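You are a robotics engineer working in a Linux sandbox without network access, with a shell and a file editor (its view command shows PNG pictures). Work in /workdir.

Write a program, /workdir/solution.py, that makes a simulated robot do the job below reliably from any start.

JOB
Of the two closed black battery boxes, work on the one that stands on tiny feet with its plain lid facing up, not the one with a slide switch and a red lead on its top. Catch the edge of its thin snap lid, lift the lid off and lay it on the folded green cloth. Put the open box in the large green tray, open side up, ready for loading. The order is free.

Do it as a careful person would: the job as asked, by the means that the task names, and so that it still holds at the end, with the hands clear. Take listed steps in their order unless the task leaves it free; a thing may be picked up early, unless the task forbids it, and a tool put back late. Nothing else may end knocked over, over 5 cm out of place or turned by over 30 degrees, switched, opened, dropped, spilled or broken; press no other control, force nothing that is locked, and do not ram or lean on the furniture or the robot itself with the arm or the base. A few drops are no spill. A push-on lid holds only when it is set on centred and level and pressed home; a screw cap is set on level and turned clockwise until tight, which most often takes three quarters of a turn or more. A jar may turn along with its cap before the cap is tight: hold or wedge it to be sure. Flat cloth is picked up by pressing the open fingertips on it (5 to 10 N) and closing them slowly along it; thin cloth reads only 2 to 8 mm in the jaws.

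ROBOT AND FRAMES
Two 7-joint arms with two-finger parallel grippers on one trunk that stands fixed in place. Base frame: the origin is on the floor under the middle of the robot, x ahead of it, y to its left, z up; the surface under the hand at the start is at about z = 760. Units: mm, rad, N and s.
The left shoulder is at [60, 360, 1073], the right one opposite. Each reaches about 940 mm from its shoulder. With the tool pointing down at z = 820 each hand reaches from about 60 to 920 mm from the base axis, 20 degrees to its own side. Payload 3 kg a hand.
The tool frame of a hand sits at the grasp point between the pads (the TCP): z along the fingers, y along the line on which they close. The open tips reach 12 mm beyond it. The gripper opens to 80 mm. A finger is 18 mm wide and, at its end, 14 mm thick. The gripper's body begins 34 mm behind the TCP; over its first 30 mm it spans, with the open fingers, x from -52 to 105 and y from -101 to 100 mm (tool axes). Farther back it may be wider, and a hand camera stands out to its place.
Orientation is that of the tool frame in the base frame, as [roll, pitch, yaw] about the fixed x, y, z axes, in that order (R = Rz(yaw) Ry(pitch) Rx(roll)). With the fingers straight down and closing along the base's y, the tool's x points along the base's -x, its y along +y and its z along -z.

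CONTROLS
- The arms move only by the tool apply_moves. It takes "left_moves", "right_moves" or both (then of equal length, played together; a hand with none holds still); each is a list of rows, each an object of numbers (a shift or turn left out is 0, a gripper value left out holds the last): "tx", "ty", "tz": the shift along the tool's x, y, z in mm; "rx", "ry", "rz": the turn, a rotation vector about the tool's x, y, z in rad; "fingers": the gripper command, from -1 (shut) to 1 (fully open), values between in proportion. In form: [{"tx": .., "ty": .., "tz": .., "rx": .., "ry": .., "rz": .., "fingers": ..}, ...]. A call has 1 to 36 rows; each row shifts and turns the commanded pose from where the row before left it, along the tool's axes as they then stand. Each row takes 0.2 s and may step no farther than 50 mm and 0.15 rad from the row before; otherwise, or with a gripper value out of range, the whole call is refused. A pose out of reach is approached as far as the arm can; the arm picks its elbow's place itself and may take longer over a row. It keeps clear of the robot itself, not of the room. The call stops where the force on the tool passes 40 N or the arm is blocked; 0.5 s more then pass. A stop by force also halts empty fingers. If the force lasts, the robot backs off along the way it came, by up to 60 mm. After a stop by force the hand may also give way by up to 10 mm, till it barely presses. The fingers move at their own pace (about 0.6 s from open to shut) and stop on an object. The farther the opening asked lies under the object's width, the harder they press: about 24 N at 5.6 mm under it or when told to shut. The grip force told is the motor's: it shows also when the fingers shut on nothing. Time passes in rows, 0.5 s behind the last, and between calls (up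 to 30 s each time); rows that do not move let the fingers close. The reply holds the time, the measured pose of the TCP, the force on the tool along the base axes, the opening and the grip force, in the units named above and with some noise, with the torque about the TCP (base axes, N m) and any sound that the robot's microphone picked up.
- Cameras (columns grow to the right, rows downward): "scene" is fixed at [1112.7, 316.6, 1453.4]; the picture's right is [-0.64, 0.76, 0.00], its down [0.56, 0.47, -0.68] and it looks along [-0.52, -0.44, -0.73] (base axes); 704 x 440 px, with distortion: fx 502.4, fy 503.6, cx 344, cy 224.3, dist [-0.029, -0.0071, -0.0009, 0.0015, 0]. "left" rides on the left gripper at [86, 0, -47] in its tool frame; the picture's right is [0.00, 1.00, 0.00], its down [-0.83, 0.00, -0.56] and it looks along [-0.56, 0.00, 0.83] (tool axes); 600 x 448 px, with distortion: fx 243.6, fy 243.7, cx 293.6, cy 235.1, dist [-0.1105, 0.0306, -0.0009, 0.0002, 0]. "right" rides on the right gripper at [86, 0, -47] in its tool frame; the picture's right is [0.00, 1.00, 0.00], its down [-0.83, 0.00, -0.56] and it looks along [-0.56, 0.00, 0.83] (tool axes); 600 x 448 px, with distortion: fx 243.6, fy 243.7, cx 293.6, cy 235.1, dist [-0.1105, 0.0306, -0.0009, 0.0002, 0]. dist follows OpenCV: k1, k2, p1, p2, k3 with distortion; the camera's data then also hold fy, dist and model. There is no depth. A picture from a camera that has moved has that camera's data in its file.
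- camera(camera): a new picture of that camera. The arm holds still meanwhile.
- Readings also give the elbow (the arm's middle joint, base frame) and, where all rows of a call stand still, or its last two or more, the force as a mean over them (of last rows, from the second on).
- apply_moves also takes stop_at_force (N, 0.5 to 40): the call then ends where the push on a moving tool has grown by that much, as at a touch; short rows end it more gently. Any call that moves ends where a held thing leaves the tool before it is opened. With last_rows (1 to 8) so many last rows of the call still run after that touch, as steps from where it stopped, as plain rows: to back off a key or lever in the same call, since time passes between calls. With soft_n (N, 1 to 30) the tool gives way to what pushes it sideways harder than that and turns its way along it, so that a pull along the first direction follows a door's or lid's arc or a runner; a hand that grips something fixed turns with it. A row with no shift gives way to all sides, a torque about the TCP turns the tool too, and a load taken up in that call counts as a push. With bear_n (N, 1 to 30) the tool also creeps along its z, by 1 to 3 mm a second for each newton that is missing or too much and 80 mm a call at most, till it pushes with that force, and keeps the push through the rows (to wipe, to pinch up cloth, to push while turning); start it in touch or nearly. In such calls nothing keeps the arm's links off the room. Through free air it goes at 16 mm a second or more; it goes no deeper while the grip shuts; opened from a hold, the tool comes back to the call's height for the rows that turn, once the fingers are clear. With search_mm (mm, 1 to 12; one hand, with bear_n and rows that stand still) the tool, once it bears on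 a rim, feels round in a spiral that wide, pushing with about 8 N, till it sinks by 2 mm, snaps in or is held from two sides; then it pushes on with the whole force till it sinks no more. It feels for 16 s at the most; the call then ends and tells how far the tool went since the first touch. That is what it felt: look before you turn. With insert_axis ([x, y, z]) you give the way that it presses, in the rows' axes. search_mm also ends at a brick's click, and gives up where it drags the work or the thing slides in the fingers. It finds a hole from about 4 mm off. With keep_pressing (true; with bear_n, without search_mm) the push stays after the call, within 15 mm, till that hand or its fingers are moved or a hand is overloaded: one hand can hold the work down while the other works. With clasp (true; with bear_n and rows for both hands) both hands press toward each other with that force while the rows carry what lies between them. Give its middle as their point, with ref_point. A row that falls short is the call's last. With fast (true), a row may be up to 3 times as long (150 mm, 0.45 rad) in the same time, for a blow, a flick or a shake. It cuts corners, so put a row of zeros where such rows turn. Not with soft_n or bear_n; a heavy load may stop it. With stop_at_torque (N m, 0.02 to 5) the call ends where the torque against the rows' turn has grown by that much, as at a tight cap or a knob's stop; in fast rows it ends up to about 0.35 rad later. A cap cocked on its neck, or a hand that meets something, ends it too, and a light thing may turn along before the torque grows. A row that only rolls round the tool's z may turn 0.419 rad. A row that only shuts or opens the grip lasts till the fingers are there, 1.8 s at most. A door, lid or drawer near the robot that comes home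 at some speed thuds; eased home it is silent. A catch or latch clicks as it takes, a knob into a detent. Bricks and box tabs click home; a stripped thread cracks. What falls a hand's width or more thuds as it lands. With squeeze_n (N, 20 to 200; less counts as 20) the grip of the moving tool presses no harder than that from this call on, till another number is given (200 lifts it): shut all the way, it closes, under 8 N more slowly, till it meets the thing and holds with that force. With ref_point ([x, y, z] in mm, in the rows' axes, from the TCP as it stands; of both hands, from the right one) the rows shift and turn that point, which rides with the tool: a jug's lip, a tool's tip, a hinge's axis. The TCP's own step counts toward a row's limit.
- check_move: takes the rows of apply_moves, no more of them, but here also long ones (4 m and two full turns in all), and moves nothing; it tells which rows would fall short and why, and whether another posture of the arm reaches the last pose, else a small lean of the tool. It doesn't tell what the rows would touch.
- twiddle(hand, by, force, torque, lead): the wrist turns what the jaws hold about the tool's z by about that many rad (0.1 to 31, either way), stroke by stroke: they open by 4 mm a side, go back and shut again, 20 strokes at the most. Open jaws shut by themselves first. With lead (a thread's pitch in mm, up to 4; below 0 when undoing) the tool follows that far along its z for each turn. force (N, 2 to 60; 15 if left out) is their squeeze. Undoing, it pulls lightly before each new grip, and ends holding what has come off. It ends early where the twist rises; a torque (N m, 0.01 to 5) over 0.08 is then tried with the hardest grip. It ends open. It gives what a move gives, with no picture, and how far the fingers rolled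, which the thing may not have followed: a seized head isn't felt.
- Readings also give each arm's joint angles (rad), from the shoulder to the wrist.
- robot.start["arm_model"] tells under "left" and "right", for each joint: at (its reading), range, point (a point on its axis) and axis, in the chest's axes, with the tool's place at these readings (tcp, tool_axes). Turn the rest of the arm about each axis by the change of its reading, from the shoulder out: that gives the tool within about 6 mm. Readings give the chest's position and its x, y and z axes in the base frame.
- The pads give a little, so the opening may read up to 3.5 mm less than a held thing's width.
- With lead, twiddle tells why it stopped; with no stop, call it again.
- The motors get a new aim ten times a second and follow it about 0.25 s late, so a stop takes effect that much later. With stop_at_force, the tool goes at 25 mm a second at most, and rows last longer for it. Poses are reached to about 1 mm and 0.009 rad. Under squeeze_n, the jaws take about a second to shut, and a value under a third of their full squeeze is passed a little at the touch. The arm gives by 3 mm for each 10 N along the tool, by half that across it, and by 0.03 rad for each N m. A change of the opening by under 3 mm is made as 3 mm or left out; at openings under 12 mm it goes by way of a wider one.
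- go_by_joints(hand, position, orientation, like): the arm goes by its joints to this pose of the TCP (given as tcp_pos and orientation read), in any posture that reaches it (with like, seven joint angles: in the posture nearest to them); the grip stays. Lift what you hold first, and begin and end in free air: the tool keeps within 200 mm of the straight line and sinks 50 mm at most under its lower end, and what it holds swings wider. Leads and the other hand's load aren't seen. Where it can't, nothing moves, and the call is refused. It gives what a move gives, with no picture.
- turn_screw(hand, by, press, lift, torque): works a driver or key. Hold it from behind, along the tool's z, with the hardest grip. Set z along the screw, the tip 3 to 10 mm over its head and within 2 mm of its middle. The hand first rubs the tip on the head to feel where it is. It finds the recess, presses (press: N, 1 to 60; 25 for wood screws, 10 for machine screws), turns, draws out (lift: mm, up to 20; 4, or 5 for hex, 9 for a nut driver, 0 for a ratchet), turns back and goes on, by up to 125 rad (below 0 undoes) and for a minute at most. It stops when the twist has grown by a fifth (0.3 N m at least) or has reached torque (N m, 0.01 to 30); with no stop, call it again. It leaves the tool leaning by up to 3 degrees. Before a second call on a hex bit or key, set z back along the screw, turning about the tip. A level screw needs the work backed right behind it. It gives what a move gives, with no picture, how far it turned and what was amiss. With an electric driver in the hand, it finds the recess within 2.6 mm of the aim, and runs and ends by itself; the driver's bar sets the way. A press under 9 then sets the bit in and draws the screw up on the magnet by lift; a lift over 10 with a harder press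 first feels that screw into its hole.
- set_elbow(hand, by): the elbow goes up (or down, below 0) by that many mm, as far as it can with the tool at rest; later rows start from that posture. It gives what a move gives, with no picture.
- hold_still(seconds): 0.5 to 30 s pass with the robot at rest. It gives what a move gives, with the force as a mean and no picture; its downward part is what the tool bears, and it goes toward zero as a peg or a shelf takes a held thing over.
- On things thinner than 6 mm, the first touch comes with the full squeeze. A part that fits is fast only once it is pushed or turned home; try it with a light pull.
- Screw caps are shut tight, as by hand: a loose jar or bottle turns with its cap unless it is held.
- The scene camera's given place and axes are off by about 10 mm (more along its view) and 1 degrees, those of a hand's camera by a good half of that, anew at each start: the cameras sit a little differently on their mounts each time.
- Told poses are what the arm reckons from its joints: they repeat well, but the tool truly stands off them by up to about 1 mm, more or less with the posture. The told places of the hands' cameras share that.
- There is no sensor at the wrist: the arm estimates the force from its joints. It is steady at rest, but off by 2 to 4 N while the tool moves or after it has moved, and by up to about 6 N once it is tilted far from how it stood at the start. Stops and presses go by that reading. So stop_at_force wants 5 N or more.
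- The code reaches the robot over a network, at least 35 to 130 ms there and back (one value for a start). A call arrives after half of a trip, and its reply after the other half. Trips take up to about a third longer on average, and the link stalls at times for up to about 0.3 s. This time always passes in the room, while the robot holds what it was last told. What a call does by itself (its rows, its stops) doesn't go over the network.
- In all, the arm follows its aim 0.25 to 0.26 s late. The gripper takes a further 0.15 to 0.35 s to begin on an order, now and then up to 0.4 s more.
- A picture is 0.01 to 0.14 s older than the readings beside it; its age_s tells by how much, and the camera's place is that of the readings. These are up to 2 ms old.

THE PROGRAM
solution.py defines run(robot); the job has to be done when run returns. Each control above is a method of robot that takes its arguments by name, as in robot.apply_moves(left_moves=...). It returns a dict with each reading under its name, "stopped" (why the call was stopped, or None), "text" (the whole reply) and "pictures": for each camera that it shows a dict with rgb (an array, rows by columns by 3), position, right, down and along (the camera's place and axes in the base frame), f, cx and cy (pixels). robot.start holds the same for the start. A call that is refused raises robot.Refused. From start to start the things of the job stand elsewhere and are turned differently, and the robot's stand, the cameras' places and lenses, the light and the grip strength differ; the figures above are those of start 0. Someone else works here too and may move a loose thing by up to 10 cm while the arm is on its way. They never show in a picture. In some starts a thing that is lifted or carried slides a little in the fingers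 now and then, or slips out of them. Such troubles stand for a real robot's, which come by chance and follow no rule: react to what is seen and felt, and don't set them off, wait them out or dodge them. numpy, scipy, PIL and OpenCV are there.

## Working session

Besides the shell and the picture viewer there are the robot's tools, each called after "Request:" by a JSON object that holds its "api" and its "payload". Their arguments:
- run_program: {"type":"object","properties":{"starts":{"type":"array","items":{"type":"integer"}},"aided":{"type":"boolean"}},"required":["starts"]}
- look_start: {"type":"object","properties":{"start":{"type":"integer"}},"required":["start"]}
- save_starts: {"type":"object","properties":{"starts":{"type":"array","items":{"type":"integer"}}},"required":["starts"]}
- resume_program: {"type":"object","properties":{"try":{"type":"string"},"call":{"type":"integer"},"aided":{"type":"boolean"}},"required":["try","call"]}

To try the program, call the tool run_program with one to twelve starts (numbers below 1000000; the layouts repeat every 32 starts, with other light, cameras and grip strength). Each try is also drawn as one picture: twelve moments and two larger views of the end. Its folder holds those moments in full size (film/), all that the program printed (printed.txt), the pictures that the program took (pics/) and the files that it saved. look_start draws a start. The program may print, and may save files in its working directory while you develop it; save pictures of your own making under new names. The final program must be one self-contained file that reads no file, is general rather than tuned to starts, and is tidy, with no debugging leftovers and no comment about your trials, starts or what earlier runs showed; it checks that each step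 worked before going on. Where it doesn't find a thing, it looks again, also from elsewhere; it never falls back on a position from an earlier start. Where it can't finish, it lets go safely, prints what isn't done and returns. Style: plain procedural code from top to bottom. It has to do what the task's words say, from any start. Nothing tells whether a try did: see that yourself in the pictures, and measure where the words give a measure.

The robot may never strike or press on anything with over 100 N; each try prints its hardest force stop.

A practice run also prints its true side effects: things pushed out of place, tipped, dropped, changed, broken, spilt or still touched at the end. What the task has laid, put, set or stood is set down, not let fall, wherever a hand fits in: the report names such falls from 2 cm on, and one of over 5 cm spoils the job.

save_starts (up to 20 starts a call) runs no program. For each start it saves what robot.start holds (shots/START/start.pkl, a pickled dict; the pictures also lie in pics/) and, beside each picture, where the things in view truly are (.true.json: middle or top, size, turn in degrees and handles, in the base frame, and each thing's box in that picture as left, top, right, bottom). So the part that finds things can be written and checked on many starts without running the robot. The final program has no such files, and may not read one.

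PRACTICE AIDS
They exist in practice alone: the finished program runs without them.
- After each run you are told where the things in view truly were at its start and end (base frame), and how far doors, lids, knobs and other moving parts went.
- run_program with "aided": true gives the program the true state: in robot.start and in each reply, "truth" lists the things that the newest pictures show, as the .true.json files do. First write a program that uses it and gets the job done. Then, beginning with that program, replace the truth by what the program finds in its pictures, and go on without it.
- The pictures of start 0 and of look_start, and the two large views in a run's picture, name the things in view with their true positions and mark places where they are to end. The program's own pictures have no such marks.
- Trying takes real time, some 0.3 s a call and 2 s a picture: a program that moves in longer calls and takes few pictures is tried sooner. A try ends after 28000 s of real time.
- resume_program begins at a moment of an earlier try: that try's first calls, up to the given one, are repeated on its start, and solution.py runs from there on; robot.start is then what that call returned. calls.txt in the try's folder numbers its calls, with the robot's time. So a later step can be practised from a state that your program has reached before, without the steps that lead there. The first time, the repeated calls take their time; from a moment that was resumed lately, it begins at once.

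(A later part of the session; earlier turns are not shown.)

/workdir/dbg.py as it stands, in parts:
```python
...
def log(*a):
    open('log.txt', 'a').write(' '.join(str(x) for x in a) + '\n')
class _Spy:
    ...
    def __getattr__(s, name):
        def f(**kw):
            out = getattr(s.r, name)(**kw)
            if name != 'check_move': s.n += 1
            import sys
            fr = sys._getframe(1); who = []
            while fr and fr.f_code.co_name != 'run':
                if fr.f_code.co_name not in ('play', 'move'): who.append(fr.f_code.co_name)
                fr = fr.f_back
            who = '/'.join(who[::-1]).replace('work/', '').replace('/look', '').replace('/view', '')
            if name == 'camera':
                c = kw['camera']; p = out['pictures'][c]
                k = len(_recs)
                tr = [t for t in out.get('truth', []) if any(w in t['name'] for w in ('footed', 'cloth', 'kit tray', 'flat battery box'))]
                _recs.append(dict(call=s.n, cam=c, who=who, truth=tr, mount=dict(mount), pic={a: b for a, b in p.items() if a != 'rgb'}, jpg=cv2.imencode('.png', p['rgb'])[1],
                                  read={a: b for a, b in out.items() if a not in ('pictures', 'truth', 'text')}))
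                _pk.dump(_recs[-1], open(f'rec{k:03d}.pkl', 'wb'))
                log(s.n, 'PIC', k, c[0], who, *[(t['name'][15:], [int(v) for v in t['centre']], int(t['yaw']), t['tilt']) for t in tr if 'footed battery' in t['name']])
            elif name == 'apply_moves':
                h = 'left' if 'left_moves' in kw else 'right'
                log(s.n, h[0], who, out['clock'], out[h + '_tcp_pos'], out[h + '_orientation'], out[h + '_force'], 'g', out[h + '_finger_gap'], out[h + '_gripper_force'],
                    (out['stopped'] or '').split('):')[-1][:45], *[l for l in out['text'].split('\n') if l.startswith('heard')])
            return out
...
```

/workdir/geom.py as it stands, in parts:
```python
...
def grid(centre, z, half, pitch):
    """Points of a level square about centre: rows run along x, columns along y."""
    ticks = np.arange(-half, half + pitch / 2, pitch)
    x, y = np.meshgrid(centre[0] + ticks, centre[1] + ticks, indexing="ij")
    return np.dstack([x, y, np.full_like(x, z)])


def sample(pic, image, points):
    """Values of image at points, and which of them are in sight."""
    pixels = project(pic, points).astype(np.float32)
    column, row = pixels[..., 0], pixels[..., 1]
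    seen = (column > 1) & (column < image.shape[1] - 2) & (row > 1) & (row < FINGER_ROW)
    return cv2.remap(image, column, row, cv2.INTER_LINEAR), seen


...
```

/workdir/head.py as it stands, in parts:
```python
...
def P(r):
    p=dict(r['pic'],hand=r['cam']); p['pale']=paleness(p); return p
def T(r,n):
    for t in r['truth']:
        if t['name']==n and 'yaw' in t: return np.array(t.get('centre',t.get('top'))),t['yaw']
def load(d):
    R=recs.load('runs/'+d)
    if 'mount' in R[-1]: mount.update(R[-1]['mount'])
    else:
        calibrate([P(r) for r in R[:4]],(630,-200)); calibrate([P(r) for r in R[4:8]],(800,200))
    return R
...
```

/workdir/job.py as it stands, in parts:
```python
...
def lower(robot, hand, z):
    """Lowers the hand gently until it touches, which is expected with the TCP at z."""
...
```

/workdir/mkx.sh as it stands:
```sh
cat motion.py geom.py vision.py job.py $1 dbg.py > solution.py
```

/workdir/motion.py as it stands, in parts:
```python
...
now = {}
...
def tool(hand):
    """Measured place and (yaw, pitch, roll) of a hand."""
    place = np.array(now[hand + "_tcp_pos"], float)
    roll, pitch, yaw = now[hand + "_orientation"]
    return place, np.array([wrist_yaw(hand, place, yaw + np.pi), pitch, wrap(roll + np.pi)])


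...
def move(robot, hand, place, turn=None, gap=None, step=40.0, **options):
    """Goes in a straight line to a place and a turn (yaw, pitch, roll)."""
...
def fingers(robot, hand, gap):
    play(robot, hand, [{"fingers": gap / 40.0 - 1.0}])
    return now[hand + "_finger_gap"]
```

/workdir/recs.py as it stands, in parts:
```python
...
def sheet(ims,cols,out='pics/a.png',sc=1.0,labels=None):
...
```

View /workdir/runs/018_start17/film.png

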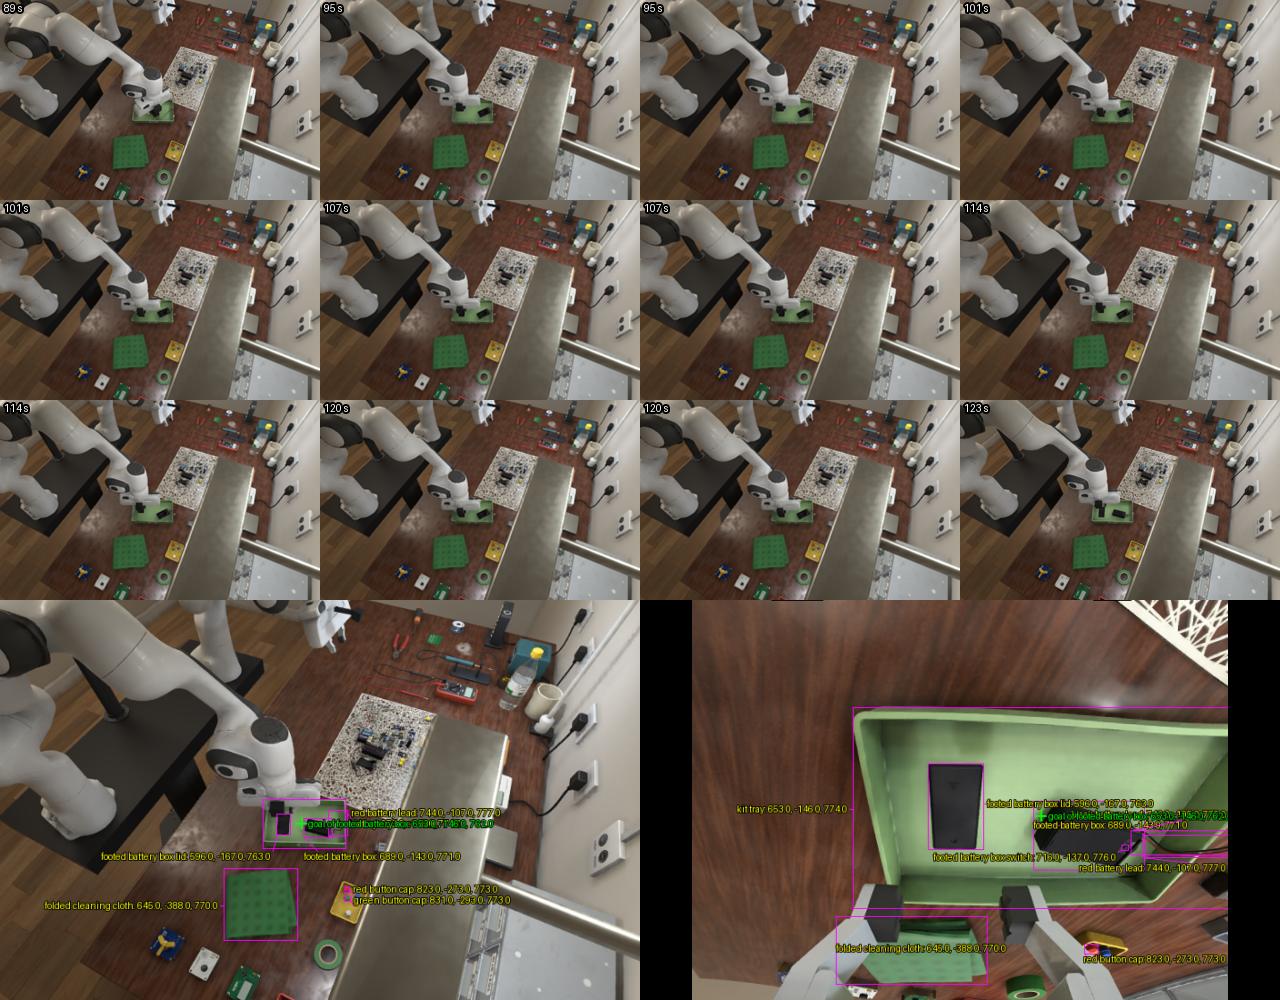

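```bash
cd /workdir && cat runs/018_start17/printed.txt | tail -20; ls runs/018_start17/film runs/018_start17/pics; tail -22 runs/018_start17/calls.txt | cut -c1-200; cat head.py recs.py
```

```text
Traceback (most recent call last):
  File "solution.py", line 716, in run
    _run(_Spy(robot))
    ~~~~^^^^^^^^^^^^^
  File "solution.py", line 651, in run
    work(robot)
    ~~~~^^^^^^^
  File "solution.py", line 669, in work
    c,yaw=truth(robot,LID); turn=(wrap(yaw+(np.pi/2 if mode=='ends' else 0),np.pi),0)
          ~~~~~^^^^^^^^^^^
  File "solution.py", line 659, in truth
    r=robot.camera(camera='right')
  File "solution.py", line 706, in f
    log(s.n, 'PIC', k, c[0], who, *[(t['name'][15:], [int(v) for v in t['centre']], int(t['yaw']), t['tilt']) for t in tr if 'footed battery' in t['name']])
                                                                                        ~^^^^^^^
KeyError: 'yaw'
runs/018_start17/film:
00_89s.png
01_95s.png
02_95s.png
03_101s.png
04_101s.png
05_107s.png
06_107s.png
07_114s.png
08_114s.png
09_120s.png
10_120s.png
11_123s.png

runs/018_start17/pics:
077_right.json
077_right.png
085_right.json
085_right.png
092_right.json
092_right.png
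50 87.6 s apply_moves
51 89.0 s apply_moves
52 90.7 s apply_moves
53 93.4 s apply_moves
54 95.4 s apply_moves
55 97.8 s apply_moves
56 100.7 s apply_moves
57 101.7 s apply_moves
58 103.5 s apply_moves
59 103.6 s camera
60 104.8 s apply_moves
61 107.0 s apply_moves
62 109.6 s apply_moves
63 110.8 s apply_moves
64 113.7 s apply_moves
65 113.8 s camera
66 115.0 s apply_moves
67 117.4 s apply_moves
68 119.8 s apply_moves
69 120.8 s apply_moves
70 122.6 s apply_moves
71 122.7 s camera
for f in ('motion','geom','vision','job'): exec(open(f+'.py').read())
import recs,time,pickle
np.set_printoptions(precision=1,suppress=True,linewidth=200)
log=print
def P(r):
    p=dict(r['pic'],hand=r['cam']); p['pale']=paleness(p); return p
def T(r,n):
    for t in r['truth']:
        if t['name']==n and 'yaw' in t: return np.array(t.get('centre',t.get('top'))),t['yaw']
def load(d):
    R=recs.load('runs/'+d)
    if 'mount' in R[-1]: mount.update(R[-1]['mount'])
    else:
        calibrate([P(r) for r in R[:4]],(630,-200)); calibrate([P(r) for r in R[4:8]],(800,200))
    return R
def crop(p,c,h=60,sc=3,pale=False):
    u=project(p,c).round().astype(int); im=p['rgb'] if not pale else np.uint8(np.clip((p['pale']-3)*90,0,255))
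    im=cv2.getRectSubPix(im,(2*h,2*h),(float(u[0]),float(u[1])))
    if not pale: im=(255*(im/255)**0.6).astype(np.uint8)
    return cv2.resize(im,None,fx=sc,fy=sc,interpolation=cv2.INTER_CUBIC)
import pickle,glob,cv2,numpy as np
def load(d):
    out=[]
    for f in sorted(glob.glob(d+'/rec*.pkl')):
        r=pickle.load(open(f,'rb')); r['pic']['rgb']=cv2.imdecode(r['jpg'],1); out.append(r)
    return out
def sheet(ims,cols,out='pics/a.png',sc=1.0,labels=None):
    ims=[cv2.resize(np.ascontiguousarray(i),None,fx=sc,fy=sc,interpolation=cv2.INTER_AREA if sc<1 else cv2.INTER_CUBIC) for i in ims]
    ims=[i if i.ndim==3 else cv2.cvtColor(i,cv2.COLOR_GRAY2RGB) for i in ims]
    H=max(i.shape[0] for i in ims);W=max(i.shape[1] for i in ims); rows=(len(ims)+cols-1)//cols
    M=np.zeros((rows*H,cols*W,3),np.uint8)
    for k,i in enumerate(ims):
        if labels: cv2.putText(i,str(labels[k]),(3,13),0,0.45,(255,255,0),1)
        M[k//cols*H:k//cols*H+i.shape[0],k%cols*W:k%cols*W+i.shape[1]]=i
    cv2.imwrite(out,M[...,::-1])
if __name__=='__main__':
    import sys
    sc,cols=float(sys.argv[1]),int(sys.argv[2]); ims=[];L=[]
    for a in sys.argv[3:]:
        d,ks=a.split(':'); R=load('runs/'+d)
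        for k in ks.split(','):
            for j in (range(int(k.split('-')[0]),min(len(R),int(k.split('-')[1])+1)) if '-' in k[1:] else [int(k)]):
                ims.append(R[j]['pic']['rgb']); L.append(f"{d} {j} c{R[j]['call']}")
    sheet(ims,cols,sc=sc,labels=L)
```

```bash
cd /workdir && python3 - <<'E'
import cv2,glob,numpy as np,recs
fs=sorted(glob.glob('runs/018_start17/film/*.png'))
ims=[cv2.imread(f)[...,::-1] for f in fs]
print(ims[0].shape)
h,w=ims[0].shape[:2]
sel=[0,1,3,5,7,9,10,11]
cr=[ims[i][int(h*0.42):int(h*0.68),int(w*0.36):int(w*0.62)] for i in sel]
recs.sheet(cr,4,sc=1.9,labels=[fs[i][-12:] for i in sel])
R=recs.load('runs/018_start17')
recs.sheet([r['pic']['rgb'][:340,200:] for r in R],3,out='pics/b.png',sc=1.1)
E
```

```text
(400, 640, 3)
```

View /workdir/pics/a.png

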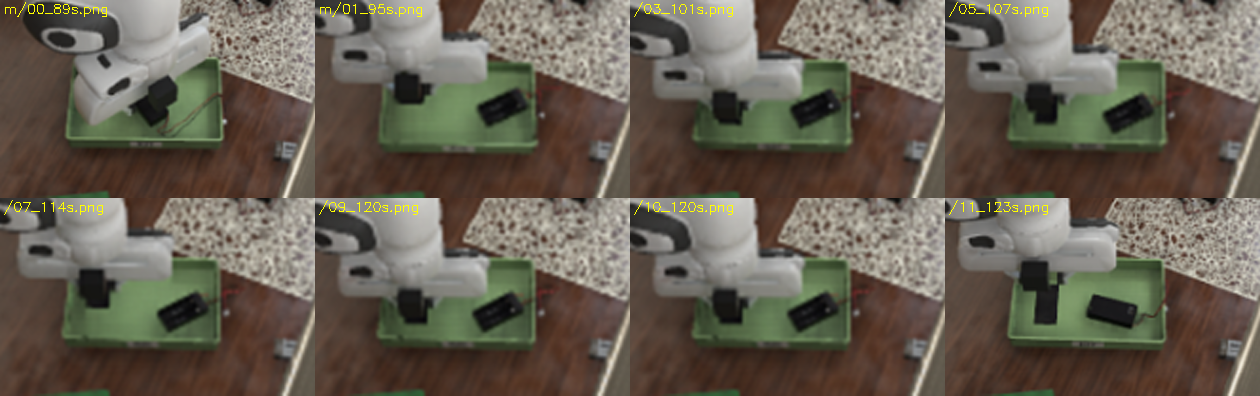

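View /workdir/pics/b.png

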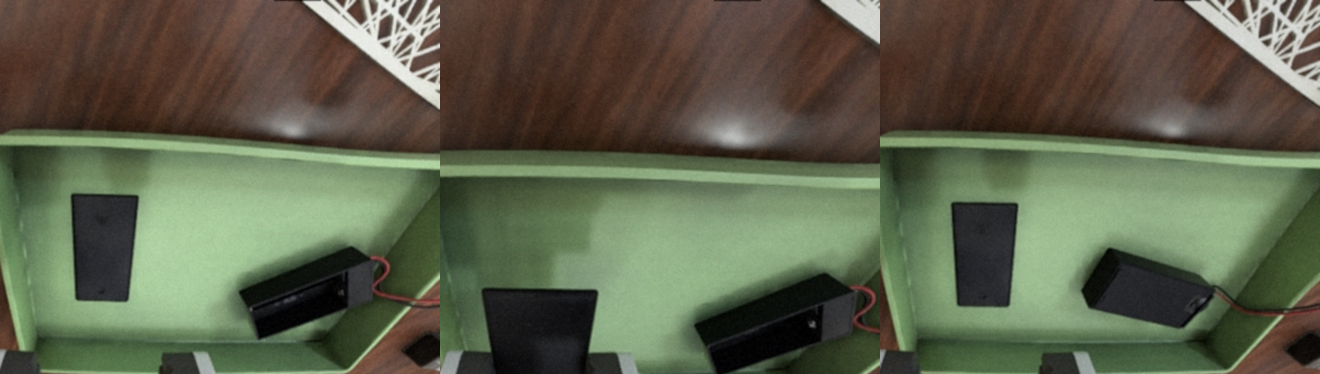

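```bash
cd /workdir && sed -i "s/for t in tr if 'footed battery' in t\['name'\]\])/for t in tr if 'footed battery' in t['name'] and 'yaw' in t])/; s/('footed', 'cloth', 'kit tray', 'flat battery box')/('footed', 'cloth', 'kit tray', 'flat battery box', 'lead')/" dbg.py && python3 - <<'E'
import pickle,glob,os
for d in sorted(glob.glob('runs/01[3-7]_*')):
    last=None; out=[]
    for f in sorted(glob.glob(d+'/rec*.pkl')):
        r=pickle.load(open(f,'rb'))
        for t in r['truth']:
            if t['name']=='footed battery box' and 'yaw' in t:
                v=(*[int(x) for x in t['centre']],int(t['yaw']),t['tilt'])
                if 'carry' in r['who'] and r['cam']=='left': continue
                if last is None or max(abs(a-b) for a,b in zip(v,last))>2:
                    out.append(f"c{r['call']}:{r.get('who','')[:9]}{v}".replace(' ','')); last=v
    print(d[5:],' '.join(out[:9]))
E
cat shots/17/pics/000_scene.true.json 2>/dev/null | python3 -c "
import json,sys
for t in json.load(sys.stdin):
    if isinstance(t,dict) and ('lead' in t['name'] or 'footed' in t['name']): print(t)
" ; ls shots/17 shots/17/* | head
```

```text
013_start7 c2:survey(814,173,770,-94,0) c37:seek/insp(582,-91,771,-119,0)
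013_start8 c2:survey(764,123,770,-94,0) c37:seek/insp(564,-105,771,-126,1) c61:lift_lid(564,-105,771,-123,0)
014_start10 c2:survey(864,123,770,-94,0) c37:seek/insp(673,-195,771,-117,0)
014_start11 c2:survey(864,123,770,-94,0) c37:seek/insp(667,-132,771,-120,0) c56:lift_lid(669,-132,778,-120,1) c65:lift_lid(668,-132,771,-120,0) c67:lift_lid(668,-131,778,-120,1) c77:lift_lid(669,-132,771,-120,0) c79:lift_lid(668,-132,777,-120,1) c84:lift_lid(668,-132,771,-120,0) c86:lift_lid(667,-131,777,-120,9)
014_start12 c2:survey(814,123,770,-94,0) c38:seek/insp(629,-154,771,-120,0) c56:lift_lid(629,-154,771,-114,0)
014_start13 c2:survey(864,173,770,-94,0) c37:seek/insp(633,-91,771,-120,0) c55:lift_lid(633,-91,779,-120,0) c62:lift_lid(631,-91,771,-119,2) c64:lift_lid(630,-92,771,-115,0)
014_start14 c2:survey(814,123,770,-94,0) c37:seek/insp(620,-150,771,-120,0) c55:lift_lid(620,-151,778,-119,1) c62:lift_lid(620,-151,771,-118,0)
014_start15 c2:survey(864,173,770,-94,0) c37:seek/insp(648,-88,771,-119,0) c64:lift_lid(648,-88,778,-119,1) c69:lift_lid(647,-87,771,-118,0) c71:lift_lid(648,-88,778,-118,1) c76:lift_lid(648,-87,771,-120,0) c78:lift_lid(648,-89,777,-120,0) c89:lift_lid(648,-88,771,-120,0) c91:lift_lid(648,-88,778,-120,1)
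014_start16 c2:survey(814,123,770,-94,0) c39:seek/insp(817,121,770,-92,0) c57:seek/insp(661,-108,771,-114,1) c124:seek/insp(738,-90,779,-117,14) c146:move_box/(670,-87,815,-120,25) c153:seek/insp(667,-83,771,-111,1) c173:seek/insp(666,-86,771,-113,0) c253:seek/insp(669,-86,771,-114,0)
014_start17 c2:survey(814,123,770,-94,0) c37:seek/insp(655,-142,771,-120,0)
014_start20 c3:survey(864,73,770,-94,0) c38:seek/insp(698,-208,771,-120,0) c75:lift_lid(697,-207,778,-121,2) c83:lift_lid(698,-208,771,-122,1) c85:lift_lid(698,-208,778,-121,1) c100:lift_lid(694,-206,771,-122,1) c102:lift_lid(694,-206,777,-121,1) c107:lift_lid(691,-204,771,-126,0) c109:lift_lid(676,-219,771,-99,0)
014_start9 c2:survey(864,173,770,-94,0) c37:seek/insp(650,-90,771,-120,0)
015_start11 c3:look(669,-131,771,-119,0) c9:look(667,-132,771,-114,0)
016_start11 c2:look(669,-131,771,-119,0)
017_start17 c49:look(656,-136,771,-118,0)
shots/17/start.pkl

shots/17:
pics
start.pkl

shots/17/pics:
000_left.json
000_left.png
000_left.true.json
```

```bash
cd /workdir && cat > x2.py <<'E'

def tr(robot):
    r=robot.camera(camera='right'); now.update(r)
    return [(t['name'].replace('footed battery ','').replace('red battery ',''),[int(v) for v in t['centre']],t.get('yaw'),t.get('tilt')) for t in r['truth'] if t['name'] in ('footed battery box','red battery lead','footed battery box lid')]
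def work(robot):
    h='right'
    p,t=tool(h)
    log('  W',tr(robot))
    move(robot,h,p+[0,0,26],step=3)
    log('  W',tr(robot))
    move(robot,h,[595,-168,816],(np.radians(114-180),0),step=20)
    log('  W',tr(robot))
    lower(robot,h,774.5); fingers(robot,h,43); move(robot,h,[595,-168,870],(np.radians(-30),0))
    for i in range(16):
        log('  W',now['clock'],tr(robot))
        robot.hold_still(seconds=15)
E
./mkx.sh x2.py; grep -n "lead" shots/17/pics/000_left.true.json | head -3; python3 -c "
import json
for t in json.load(open('shots/17/pics/000_left.true.json')):
    if 'lead' in t['name'] or 'footed' in t['name']: print(t)
" 2>&1 | cut -c1-400
```

```text
1:{"time_s": 0.0, "things": [{"name": "footed battery box", "centre": [814.0, 123.0, 770.0], "size": [33.0, 68.0, 17.0], "yaw": -94.0, "tilt": 0, "foot_top_z": [761.0, 778.0], "box": [241, 272, 259, 299]}, {"name": "folded cleaning cloth", "centre": [645.0, -388.0, 770.0], "size": [161.0, 168.0, 20.0], "yaw": 121.0, "tilt": 0, "foot_top_z": [759.0, 781.0], "box": [-21, 181, 34, 257]}, {"name": "kit tray", "top": [654.0, -141.0, 762.0], "size": [208.0, 128.0], "yaw": 24.0}, {"name": "kit tray", "centre": [654.0, -141.0, 774.0], "size": [216.0, 136.0, 28.0], "yaw": 24.0, "tilt": 0, "foot_top_z": [760.0, 788.0], "box": [15, 144, 167, 277]}, {"name": "purple nine volt battery", "centre": [697.0, 216.0, 769.0], "size": [26.0, 48.0, 17.0], "yaw": -89.0, "tilt": 0, "foot_top_z": [761.0, 778.0], "box": [289, 228, 304, 253]}, {"name": "alkaline battery", "centre": [698.0, 239.0, 768.0], "size": [50.0, 14.0, 14.0], "yaw": 3.0, "tilt": 0, "foot_top_z": [761.0, 775.0], "box": [305, 228, 313, 254]}, {"name": "alkaline battery", "centre": [698.0, 253.0, 768.0], "size": [50.0, 14.0, 14.0], "yaw": 3.0, "tilt": 0, "foot_top_z":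 [761.0, 775.0], "box": [313, 228, 320, 254]}, {"name": "red button cap", "centre": [823.0, -273.0, 773.0], "handles": [[823.0, -273.0, 776.0]], "moves": "slides", "axis": [0.0, 0.0, -1.0], "now": -0.0, "shut_open": [0.0, 0.0], "box": [74, 282, 81, 287]}, {"name": "red jumper wire", "centre": [665.0, 312.0, 762.0], "corners": [[664.0, 260.0, 763.0], [653.0, 363.0, 763.0], [653.0, 363.0, 763.0], [664.0, 260.0, 763.0]], "top_z": 764.0, "box": [322, 218, 381, 230]}, {"name": "red battery lead", "centre": [715.0, 152.0, 771.0], "corners": [[776.0, 164.0, 775.0], [706.0, 180.0, 780.0], [678.0, 151.0, 762.0], [726.0, 94.0, 763.0]], "top_z": 781.0, "box": [232, 229, 277, 277]}, {"name": "green button cap", "centre": [831.0, -293.0, 773.0], "handles": [[831.0, -293.0, 776.0]], "moves": "slides", "axis": [0.0, 0.0, -1.0], "now": -0.0, "shut_open": [0.0, 0.0], "box": [68, 284, 75, 289]}, {"name": "black battery lead", "centre": [717.0, 154.0, 770.0], "corners": [[776.0, 162.0, 775.0], [705.0, 182.0, 778.0], [682.0, 159.0, 762.0], [727.0, 96.0, 763.0]], "top_z": 781.0, "box": [233, 231, 278, 277]}, {"name": "red jumper wire", "centre": [679.0, 314.0, 762.0], "corners": [[677.0, 369.0, 763.0], [677.0, 369.0, 763.0], [660.0, 274.0, 763.0], [676.0, 274.0, 762.0]], "top_z": 763.0, "box": [328, 222, 381, 234]}, {"name": "propeller", "centre": [508.0, -566.0, 804.0], "moves": "turns", "axis": [0.0, 0.0, 1.0], "pivot": [508.0, -566.0, 803.0], "now": 0.0, "shut_open": [0.0, 360.0]}, {"name": "barrel plug", "centre": [700.0, 103.0, 766.0], "size": [10.0, 10.0, 42.0], "yaw": 123.0, "tilt": 90, "foot_top_z": [761.0, 771.0], "box": [226, 233, 244, 247]}, {"name": "black jumper wire", "centre": [670.0, 353.0, 762.0], "corners": [[677.0, 319.0, 763.0], [665.0, 388.0, 763.0], [665.0, 388.0, 763.0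], [677.0, 319.0, 763.0]], "top_z": 763.0, "box": [354, 224, 393, 231]}]}
Traceback (most recent call last):
  File "<string>", line 4, in <module>
    if 'lead' in t['name'] or 'footed' in t['name']: print(t)
                 ~^^^^^^^^
TypeError: string indices must be integers, not 'str'
```

Request:
{"api": "resume_program", "payload": {"try": "014_start17", "call": 52, "aided": true}}

```text
start 17: the program ran to its end; ended at 359 s after 43 calls; force stops 0; side effects: box a tipped; picture: runs/019_start17/film.png
truly, at the start (base frame, mm): footed battery box middle [814.0, 123.0, 770.0], turned -94.0 degrees; folded cleaning cloth middle [645.0, -388.0, 770.0], turned 121.0 degrees; kit tray top [654.0, -141.0, 762.0], turned 24.0 degrees; kit tray middle [654.0, -141.0, 774.0], turned 24.0 degrees; purple nine volt battery middle [697.0, 216.0, 769.0], turned -89.0 degrees; alkaline battery middle [698.0, 239.0, 768.0], turned 3.0 degrees; alkaline battery middle [698.0, 253.0, 768.0], turned 3.0 degrees; red button cap middle [823.0, -273.0, 773.0], slid to -0.0 (shut 0.0, open 0.0); red jumper wire middle [665.0, 312.0, 762.0]; red battery lead middle [715.0, 152.0, 771.0]; green button cap middle [831.0, -293.0, 773.0], slid to -0.0 (shut 0.0, open 0.0); black battery lead middle [717.0, 154.0, 770.0]; red jumper wire middle [679.0, 314.0, 762.0]; propeller middle [508.0, -566.0, 804.0], turned to 0.0 degrees (shut 0.0, open 360.0); barrel plug middle [700.0, 103.0, 766.0], turned 123.0 degrees; black jumper wire middle [670.0, 353.0, 762.0]
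truly, at the end (base frame, mm): footed battery box middle [677.0, -106.0, 771.0], turned 82.0 degrees; folded cleaning cloth middle [645.0, -388.0, 770.0], turned 121.0 degrees; kit tray top [652.0, -142.0, 762.0], turned 24.0 degrees; propeller middle [508.0, -566.0, 804.0], turned to 0.0 degrees (shut 0.0, open 360.0); motor module middle [500.0, -560.0, 780.0], turned -90.0 degrees; lamp module middle [600.0, -560.0, 775.0], turned -90.0 degrees; red jumper wire middle [665.0, 312.0, 762.0]; black jumper wire middle [670.0, 353.0, 762.0]; red jumper wire middle [679.0, 314.0, 762.0]; orange jumper wire middle [686.0, 354.0, 762.0]; green jumper wire middle [692.0, 358.0, 762.0]; white jumper wire middle [698.0, 353.0, 762.0]; blue jumper wire middle [705.0, 358.0, 762.0]; alkaline battery middle [698.0, 253.0, 768.0], turned 3.0 degrees; yellow jumper wire middle [711.0, 348.0, 762.0]; alkaline battery middle [698.0, 239.0, 768.0], turned 3.0 degrees
truly, parts that move: red button cap slides from 0 (shut) to 0 (open) mm: -0 at the start, -0 to -0 on the way, -0 at the end; green button cap slides from 0 (shut) to 0 (open) mm: -0 at the start, -0 to -0 on the way, -0 at the end; propeller turns from 0 (shut) to 360 (open) degrees: 0 at the start, 0 to 0 on the way, 0 at the end; blue button cap slides from 0 (shut) to 0 (open) mm: -0 at the start, -0 to -0 on the way, -0 at the end; footed battery box switch slides from -3 (shut) to 0 (open) mm: -3 at the start, -3 to -3 on the way, -3 at the end
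Done: the open box stands in the tray and its lid lies on the cloth.
```

```bash
cd /workdir && grep ' W' runs/019_start17/log.txt | cut -c1-200; python3 - <<'E'
import recs
R=recs.load('runs/019_start17')
recs.sheet([R[i]['pic']['rgb'][:340,100:] for i in (0,1,2,3,4,6,10,14,18)],3,sc=0.85,labels=(0,1,2,3,4,6,10,14,18))
E
```

```text
  W [('box', [655, -142, 771], -122.0, 0), ('box lid', [655, -142, 781], -120.0, 0), ('lead', [725, -138, 782], None, None)]
  W [('box', [672, -148, 774], -69.0, 11), ('box lid', [655, -142, 806], -120.0, 0), ('lead', [735, -93, 780], None, None)]
  W [('box', [680, -106, 771], 83.0, 180), ('box lid', [595, -167, 805], -156.0, 0), ('lead', [749, -91, 783], None, None)]
  W 103.6 [('box', [677, -106, 771], 82.0, 180), ('box lid', [593, -169, 763], -156.0, 0), ('lead', [744, -95, 784], None, None)]
  W 103.6 [('box', [677, -106, 771], 82.0, 180), ('box lid', [593, -169, 763], -156.0, 0), ('lead', [744, -95, 784], None, None)]
  W 103.6 [('box', [677, -106, 771], 82.0, 180), ('box lid', [593, -169, 763], -156.0, 0), ('lead', [744, -95, 784], None, None)]
  W 103.6 [('box', [677, -106, 771], 82.0, 180), ('box lid', [593, -169, 763], -156.0, 0), ('lead', [744, -95, 784], None, None)]
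  W 103.6 [('box', [677, -106, 771], 82.0, 180), ('box lid', [593, -169, 763], -156.0, 0), ('lead', [744, -95, 784], None, None)]
  W 103.6 [('box', [677, -106, 771], 82.0, 180), ('box lid', [593, -169, 763], -156.0, 0), ('lead', [744, -95, 784], None, None)]
  W 103.6 [('box', [677, -106, 771], 82.0, 180), ('box lid', [593, -169, 763], -156.0, 0), ('lead', [744, -95, 784], None, None)]
  W 103.6 [('box', [677, -106, 771], 82.0, 180), ('box lid', [593, -169, 763], -156.0, 0), ('lead', [744, -95, 784], None, None)]
  W 103.6 [('box', [677, -106, 771], 82.0, 180), ('box lid', [593, -169, 763], -156.0, 0), ('lead', [744, -95, 784], None, None)]
  W 103.6 [('box', [677, -106, 771], 82.0, 180), ('box lid', [593, -169, 763], -156.0, 0), ('lead', [744, -95, 784], None, None)]
  W 103.6 [('box', [677, -106, 771], 82.0, 180), ('box lid', [593, -169, 763], -156.0, 0), ('lead', [744, -95, 784], None, None)]
  W 103.6 [('box', [677, -106, 771], 82.0, 180), ('box lid', [593, -169, 763], -156.0, 0), ('lead', [744, -95, 784], None, None)]
  W 103.6 [('box', [677, -106, 771], 82.0, 180), ('box lid', [593, -169, 763], -156.0, 0), ('lead', [744, -95, 784], None, None)]
  W 103.6 [('box', [677, -106, 771], 82.0, 180), ('box lid', [593, -169, 763], -156.0, 0), ('lead', [744, -95, 784], None, None)]
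  W 103.6 [('box', [677, -106, 771], 82.0, 180), ('box lid', [593, -169, 763], -156.0, 0), ('lead', [744, -95, 784], None, None)]
  W 103.6 [('box', [677, -106, 771], 82.0, 180), ('box lid', [593, -169, 763], -156.0, 0), ('lead', [744, -95, 784], None, None)]
```

View /workdir/pics/a.png

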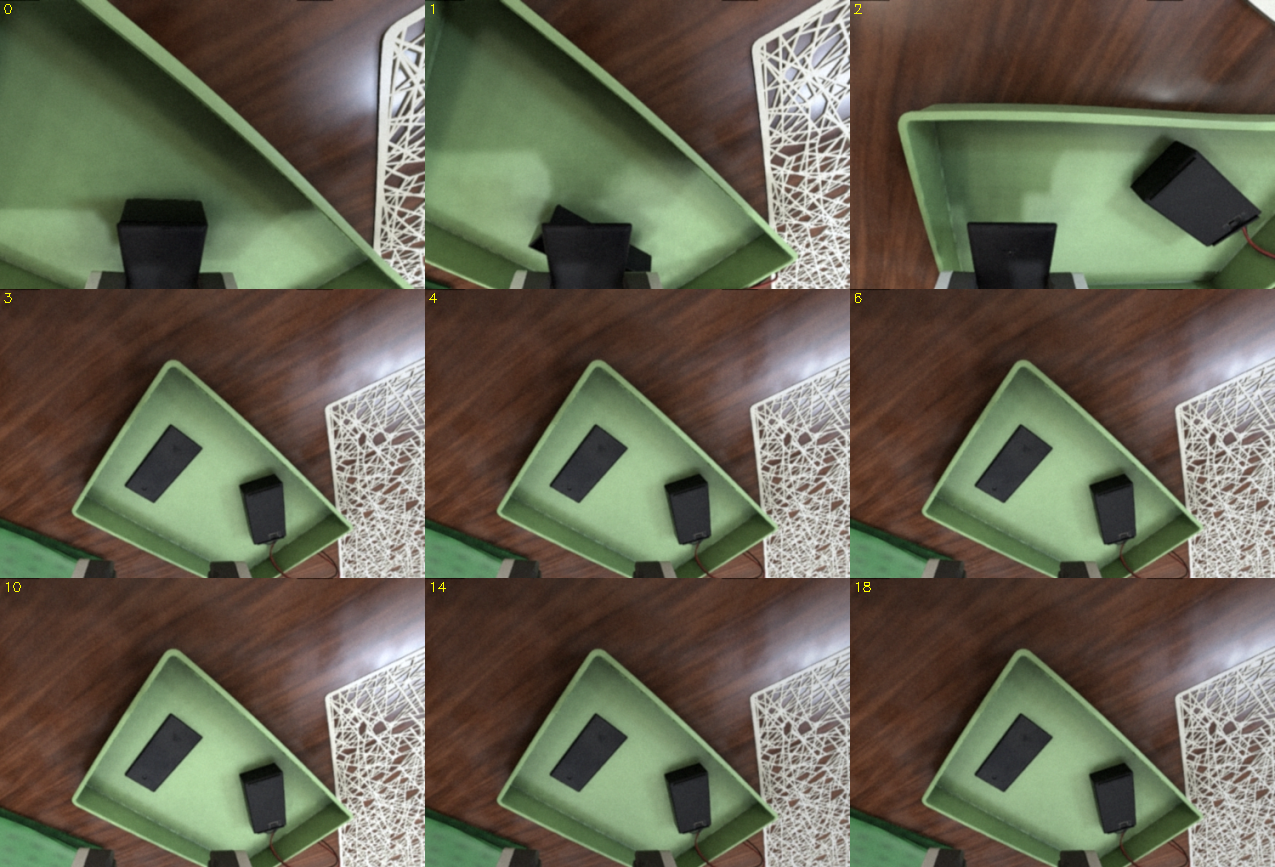

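```bash
cd /workdir && python3 - <<'E'
exec(open('head.py').read())
ims=[];L=[]
for d in ['014_start17','014_start11','014_start16','014_start9','014_start10','014_start12','014_start13','014_start14']:
    R=load(d)
    r=[r for r in R if r['cam']=='right' and 'inspect' in r['who']][0]
    c,_=T(r,'footed battery box')
    p=P(r)
    g=grid(c+[50,20,0],775,130,0.8)
    im=sample(p,p['rgb'],g)[0][::-1,::-1]
    ims.append((255*(im/255)**0.75).astype(np.uint8)); L.append(d)
recs.sheet(ims,4,labels=L)
E
```

```text
(no output)
```

View /workdir/pics/a.png

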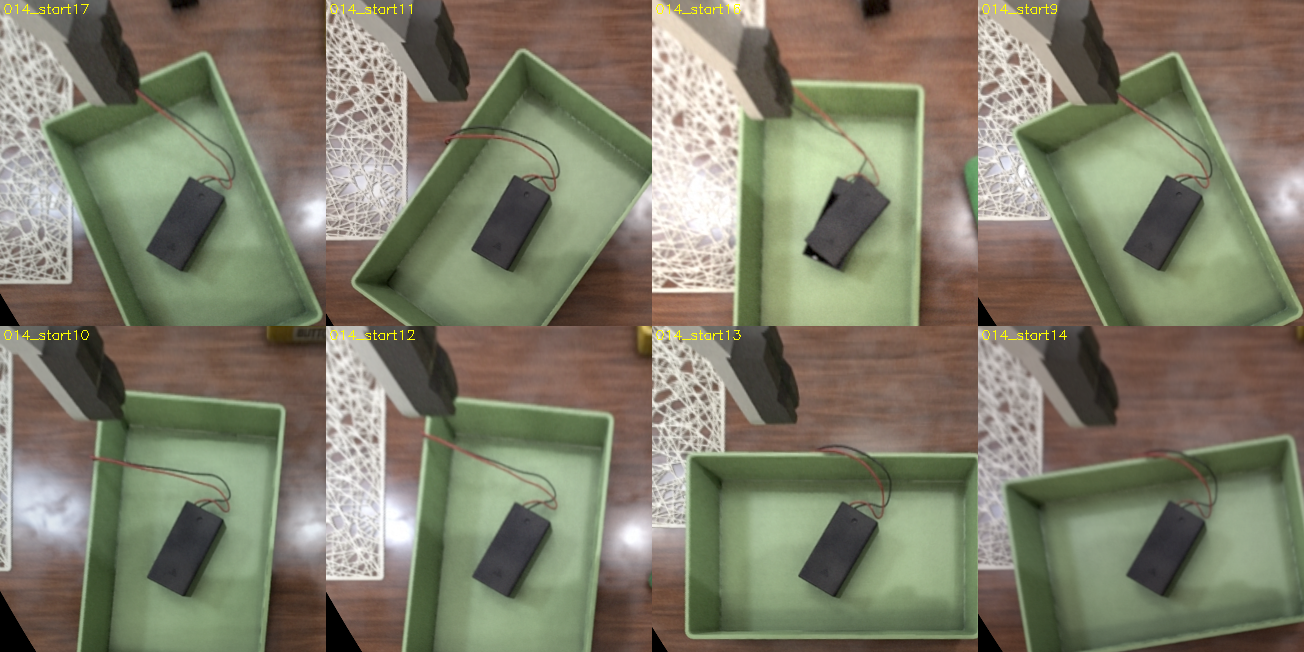

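```bash
cd /workdir && cat > x2.py <<'E'

def tr(robot,cam='left'):
    r=robot.camera(camera=cam); now.update(r)
    return now['clock'],[(t['name'].replace('footed battery ','').replace(' battery lead',''),[int(v) for v in t['centre']],*([int(t['yaw']),t['tilt']] if 'yaw' in t else [t.get('top_z')])) for t in r['truth'] if 'centre' in t and t['centre'][1]<0 and any(w in t['name'] for w in ('footed battery box','lead','plug'))]
def work(robot):
    h='right'
    p,t=tool(h)
    move(robot,'left',[790,70,900],(np.radians(-110),np.radians(10)))
    for i in range(4): log('  W',tr(robot))
    for dz in (2,4,7,12,18,26):
        move(robot,h,p+[0,0,dz],t,step=3)
        for i in range(2): log('  W',dz,tr(robot))
    for i in range(6):
        now.update(robot.hold_still(seconds=2)); log('  W',tr(robot))
    raise SystemExit
E
./mkx.sh x2.py; sed -i 's/    raise SystemExit/    return/' solution.py; sed -i "s/^    for hand in (\"left\", \"right\"):$/    for hand in ():/" solution.py
```

```text
(no output)
```

Request:
{"api": "resume_program", "payload": {"try": "014_start17", "call": 52, "aided": true}}

```text
start 17: the program ran to its end; ended at 121 s after 35 calls; force stops 0; side effects: box a/cap is still touched; picture: runs/020_start17/film.png
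truly, at the start (base frame, mm): footed battery box middle [814.0, 123.0, 770.0], turned -94.0 degrees; folded cleaning cloth middle [645.0, -388.0, 770.0], turned 121.0 degrees; kit tray top [654.0, -141.0, 762.0], turned 24.0 degrees; kit tray middle [654.0, -141.0, 774.0], turned 24.0 degrees; purple nine volt battery middle [697.0, 216.0, 769.0], turned -89.0 degrees; alkaline battery middle [698.0, 239.0, 768.0], turned 3.0 degrees; alkaline battery middle [698.0, 253.0, 768.0], turned 3.0 degrees; red button cap middle [823.0, -273.0, 773.0], slid to -0.0 (shut 0.0, open 0.0); red jumper wire middle [665.0, 312.0, 762.0]; red battery lead middle [715.0, 152.0, 771.0]; green button cap middle [831.0, -293.0, 773.0], slid to -0.0 (shut 0.0, open 0.0); black battery lead middle [717.0, 154.0, 770.0]; red jumper wire middle [679.0, 314.0, 762.0]; propeller middle [508.0, -566.0, 804.0], turned to 0.0 degrees (shut 0.0, open 360.0); barrel plug middle [700.0, 103.0, 766.0], turned 123.0 degrees; black jumper wire middle [670.0, 353.0, 762.0]
truly, at the end (base frame, mm): footed battery box middle [654.0, -142.0, 771.0], turned -117.0 degrees; folded cleaning cloth middle [645.0, -388.0, 770.0], turned 121.0 degrees; kit tray top [654.0, -141.0, 762.0], turned 24.0 degrees; footed battery box lid middle [655.0, -142.0, 807.0], turned -120.0 degrees; kit tray middle [654.0, -141.0, 774.0], turned 24.0 degrees; red battery lead middle [725.0, -134.0, 781.0]; black battery lead middle [729.0, -135.0, 779.0]; red holder lead middle [745.0, 95.0, 764.0]; black holder lead middle [744.0, 94.0, 764.0]; flat box plug middle [729.0, 94.0, 763.0], turned -121.0 degrees; nine volt holder middle [734.0, 125.0, 771.0], turned -99.0 degrees; yellow button cap middle [831.0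, 164.0, 773.0], slid to -0.0 (shut 0.0, open 0.0); barrel plug middle [700.0, 103.0, 766.0], turned 171.0 degrees; flat battery box switch middle [768.0, 181.0, 777.0], slid to -0.0 (shut -3.0, open 0.0); push button middle [831.0, 164.0, 764.0], turned -5.0 degrees; flat battery box middle [739.0, 177.0, 771.0], turned 86.0 degrees
truly, parts that move: red button cap slides from 0 (shut) to 0 (open) mm: -0 at the start, -0 to -0 on the way, -0 at the end; green button cap slides from 0 (shut) to 0 (open) mm: -0 at the start, -0 to -0 on the way, -0 at the end; propeller turns from 0 (shut) to 360 (open) degrees: 0 at the start, 0 to 0 on the way, 0 at the end; blue button cap slides from 0 (shut) to 0 (open) mm: -0 at the start, -0 to -0 on the way, -0 at the end; yellow button cap slides from 0 (shut) to 0 (open) mm: -0 at the start, -0 to -0 on the way, -0 at the end; flat battery box switch slides from -3 (shut) to 0 (open) mm: -0 at the start, -0 to -0 on the way, -0 at the end
Done: the open box stands in the tray and its lid lies on the cloth.
```

```bash
cd /workdir && grep ' W' runs/020_start17/log.txt | tr -d "'" | sed 's/, /,/g' | cut -c1-200; python3 - <<'E'
import recs
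R=recs.load('runs/020_start17')
recs.sheet([R[i]['pic']['rgb'][60:330,130:500] for i in (0,3,5,7,9,11,13,15,21)],3,sc=1.15,labels=(0,3,5,7,9,11,13,15,21))
E
```

```text
  W (94.4,[(box,[655,-142,771],-122,0),(box lid,[655,-141,781],-120,0),(red,[725,-138,782],800.0),(black,[728,-140,780],797.0)])
  W (94.4,[(box,[655,-142,771],-122,0),(box lid,[655,-141,781],-120,0),(red,[725,-138,782],800.0),(black,[728,-140,780],797.0)])
  W (94.4,[(box,[655,-142,771],-122,0),(box lid,[655,-141,781],-120,0),(red,[725,-138,782],800.0),(black,[728,-140,780],797.0)])
  W (94.4,[(box,[655,-142,771],-122,0),(box lid,[655,-141,781],-120,0),(red,[725,-138,782],800.0),(black,[728,-140,780],797.0)])
  W 2 (96.1,[(box,[655,-141,771],-118,1),(box lid,[655,-141,782],-120,0),(red,[725,-137,782],801.0),(black,[729,-138,780],798.0)])
  W 2 (96.1,[(box,[656,-142,771],-116,1),(box lid,[655,-141,782],-120,0),(red,[726,-136,783],803.0),(black,[730,-137,781],799.0)])
  W 4 (97.7,[(box,[654,-142,771],-117,0),(box lid,[655,-142,786],-120,2),(red,[725,-134,781],797.0),(black,[729,-135,779],793.0)])
  W 4 (97.7,[(box,[654,-142,771],-117,0),(box lid,[655,-142,786],-120,2),(red,[725,-134,781],797.0),(black,[729,-135,779],793.0)])
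  W 7 (99.2,[(box,[654,-142,771],-117,0),(box lid,[655,-141,788],-120,2),(red,[725,-134,781],797.0),(black,[729,-135,779],793.0)])
  W 7 (99.2,[(box,[654,-142,771],-117,0),(box lid,[655,-141,788],-120,2),(red,[725,-134,781],797.0),(black,[729,-135,779],793.0)])
  W 12 (100.8,[(box,[654,-142,771],-117,0),(box lid,[655,-142,794],-120,2),(red,[725,-134,781],797.0),(black,[729,-135,779],793.0)])
  W 12 (100.8,[(box,[654,-142,771],-117,0),(box lid,[655,-142,794],-120,2),(red,[725,-134,781],797.0),(black,[729,-135,779],793.0)])
  W 18 (102.4,[(box,[654,-142,771],-117,0),(box lid,[656,-141,800],-120,2),(red,[725,-134,781],797.0),(black,[729,-135,779],793.0)])
  W 18 (102.4,[(box,[654,-142,771],-117,0),(box lid,[656,-141,800],-120,2),(red,[725,-134,781],797.0),(black,[729,-135,779],793.0)])
  W 26 (104.2,[(box,[654,-142,771],-117,0),(box lid,[655,-142,807],-120,2),(red,[725,-134,781],797.0),(black,[729,-135,779],793.0)])
  W 26 (104.2,[(box,[654,-142,771],-117,0),(box lid,[655,-142,807],-120,2),(red,[725,-134,781],797.0),(black,[729,-135,779],793.0)])
  W (107.1,[(box,[654,-142,771],-117,0),(box lid,[655,-142,807],-120,2),(red,[725,-134,781],797.0),(black,[729,-135,779],793.0)])
  W (109.8,[(box,[654,-142,771],-117,0),(box lid,[655,-142,807],-120,2),(red,[725,-134,781],797.0),(black,[729,-135,779],793.0)])
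  W (112.5,[(box,[654,-142,771],-117,0),(box lid,[655,-142,807],-120,2),(red,[725,-134,781],797.0),(black,[729,-135,779],793.0)])
  W (115.2,[(box,[654,-142,771],-117,0),(box lid,[655,-142,807],-120,2),(red,[725,-134,781],797.0),(black,[729,-135,779],793.0)])
  W (117.9,[(box,[654,-142,771],-117,0),(box lid,[655,-142,807],-120,2),(red,[725,-134,781],797.0),(black,[729,-135,779],793.0)])
  W (120.6,[(box,[654,-142,771],-117,0),(box lid,[655,-142,807],-120,2),(red,[725,-134,781],797.0),(black,[729,-135,779],793.0)])
```

View /workdir/pics/a.png

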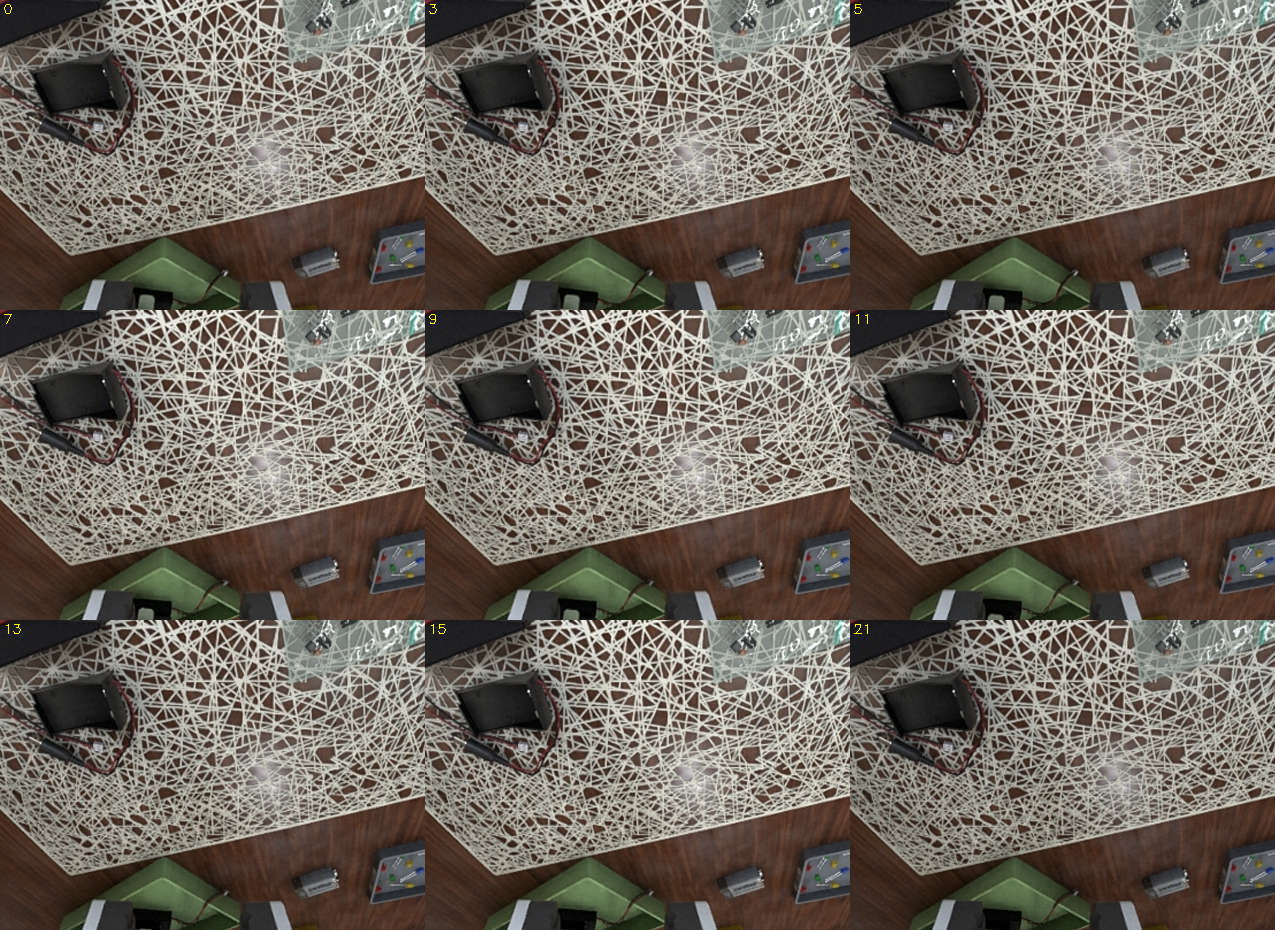

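```bash
cd /workdir
python3 - <<'E'
exec(open('head.py').read())
import json,glob
S=set()
for f in glob.glob('runs/01[14]_start1*/pics/*.true.json')[:40]+glob.glob('shots/*/pics/*.true.json'):
    for t in json.load(open(f))['things']:
        if any(w in t['name'] for w in('plug','lead')): S.add(t['name'])
print(S)
R=load('014_start17')
for r in R[:14]: print(r['call'],r['cam'],r['who'],end='; ')
ims=[]
r=R[6]; c,_=T(r,'footed battery box'); p=P(r)
ims.append(sample(p,p['rgb'],grid(c+[50,0,0],765,120,0.6))[0][::-1,::-1])
ims+= [R[i]['pic']['rgb'][:401,100:501] for i in (10,11)]
recs.sheet(ims,3)
E
```

```text
{'red battery lead', 'flat box plug', 'black probe lead', 'black holder lead', 'barrel plug', 'black battery lead', 'red probe lead'}
2 right survey; 4 right survey; 6 right survey; 8 right survey; 11 left survey; 13 left survey; 15 left survey; 17 left survey; 19 left seek/inspect; 21 left seek/inspect; 23 left move_box/hover; 30 left move_box/carry; 37 right seek/inspect; 39 right seek/inspect; 
```

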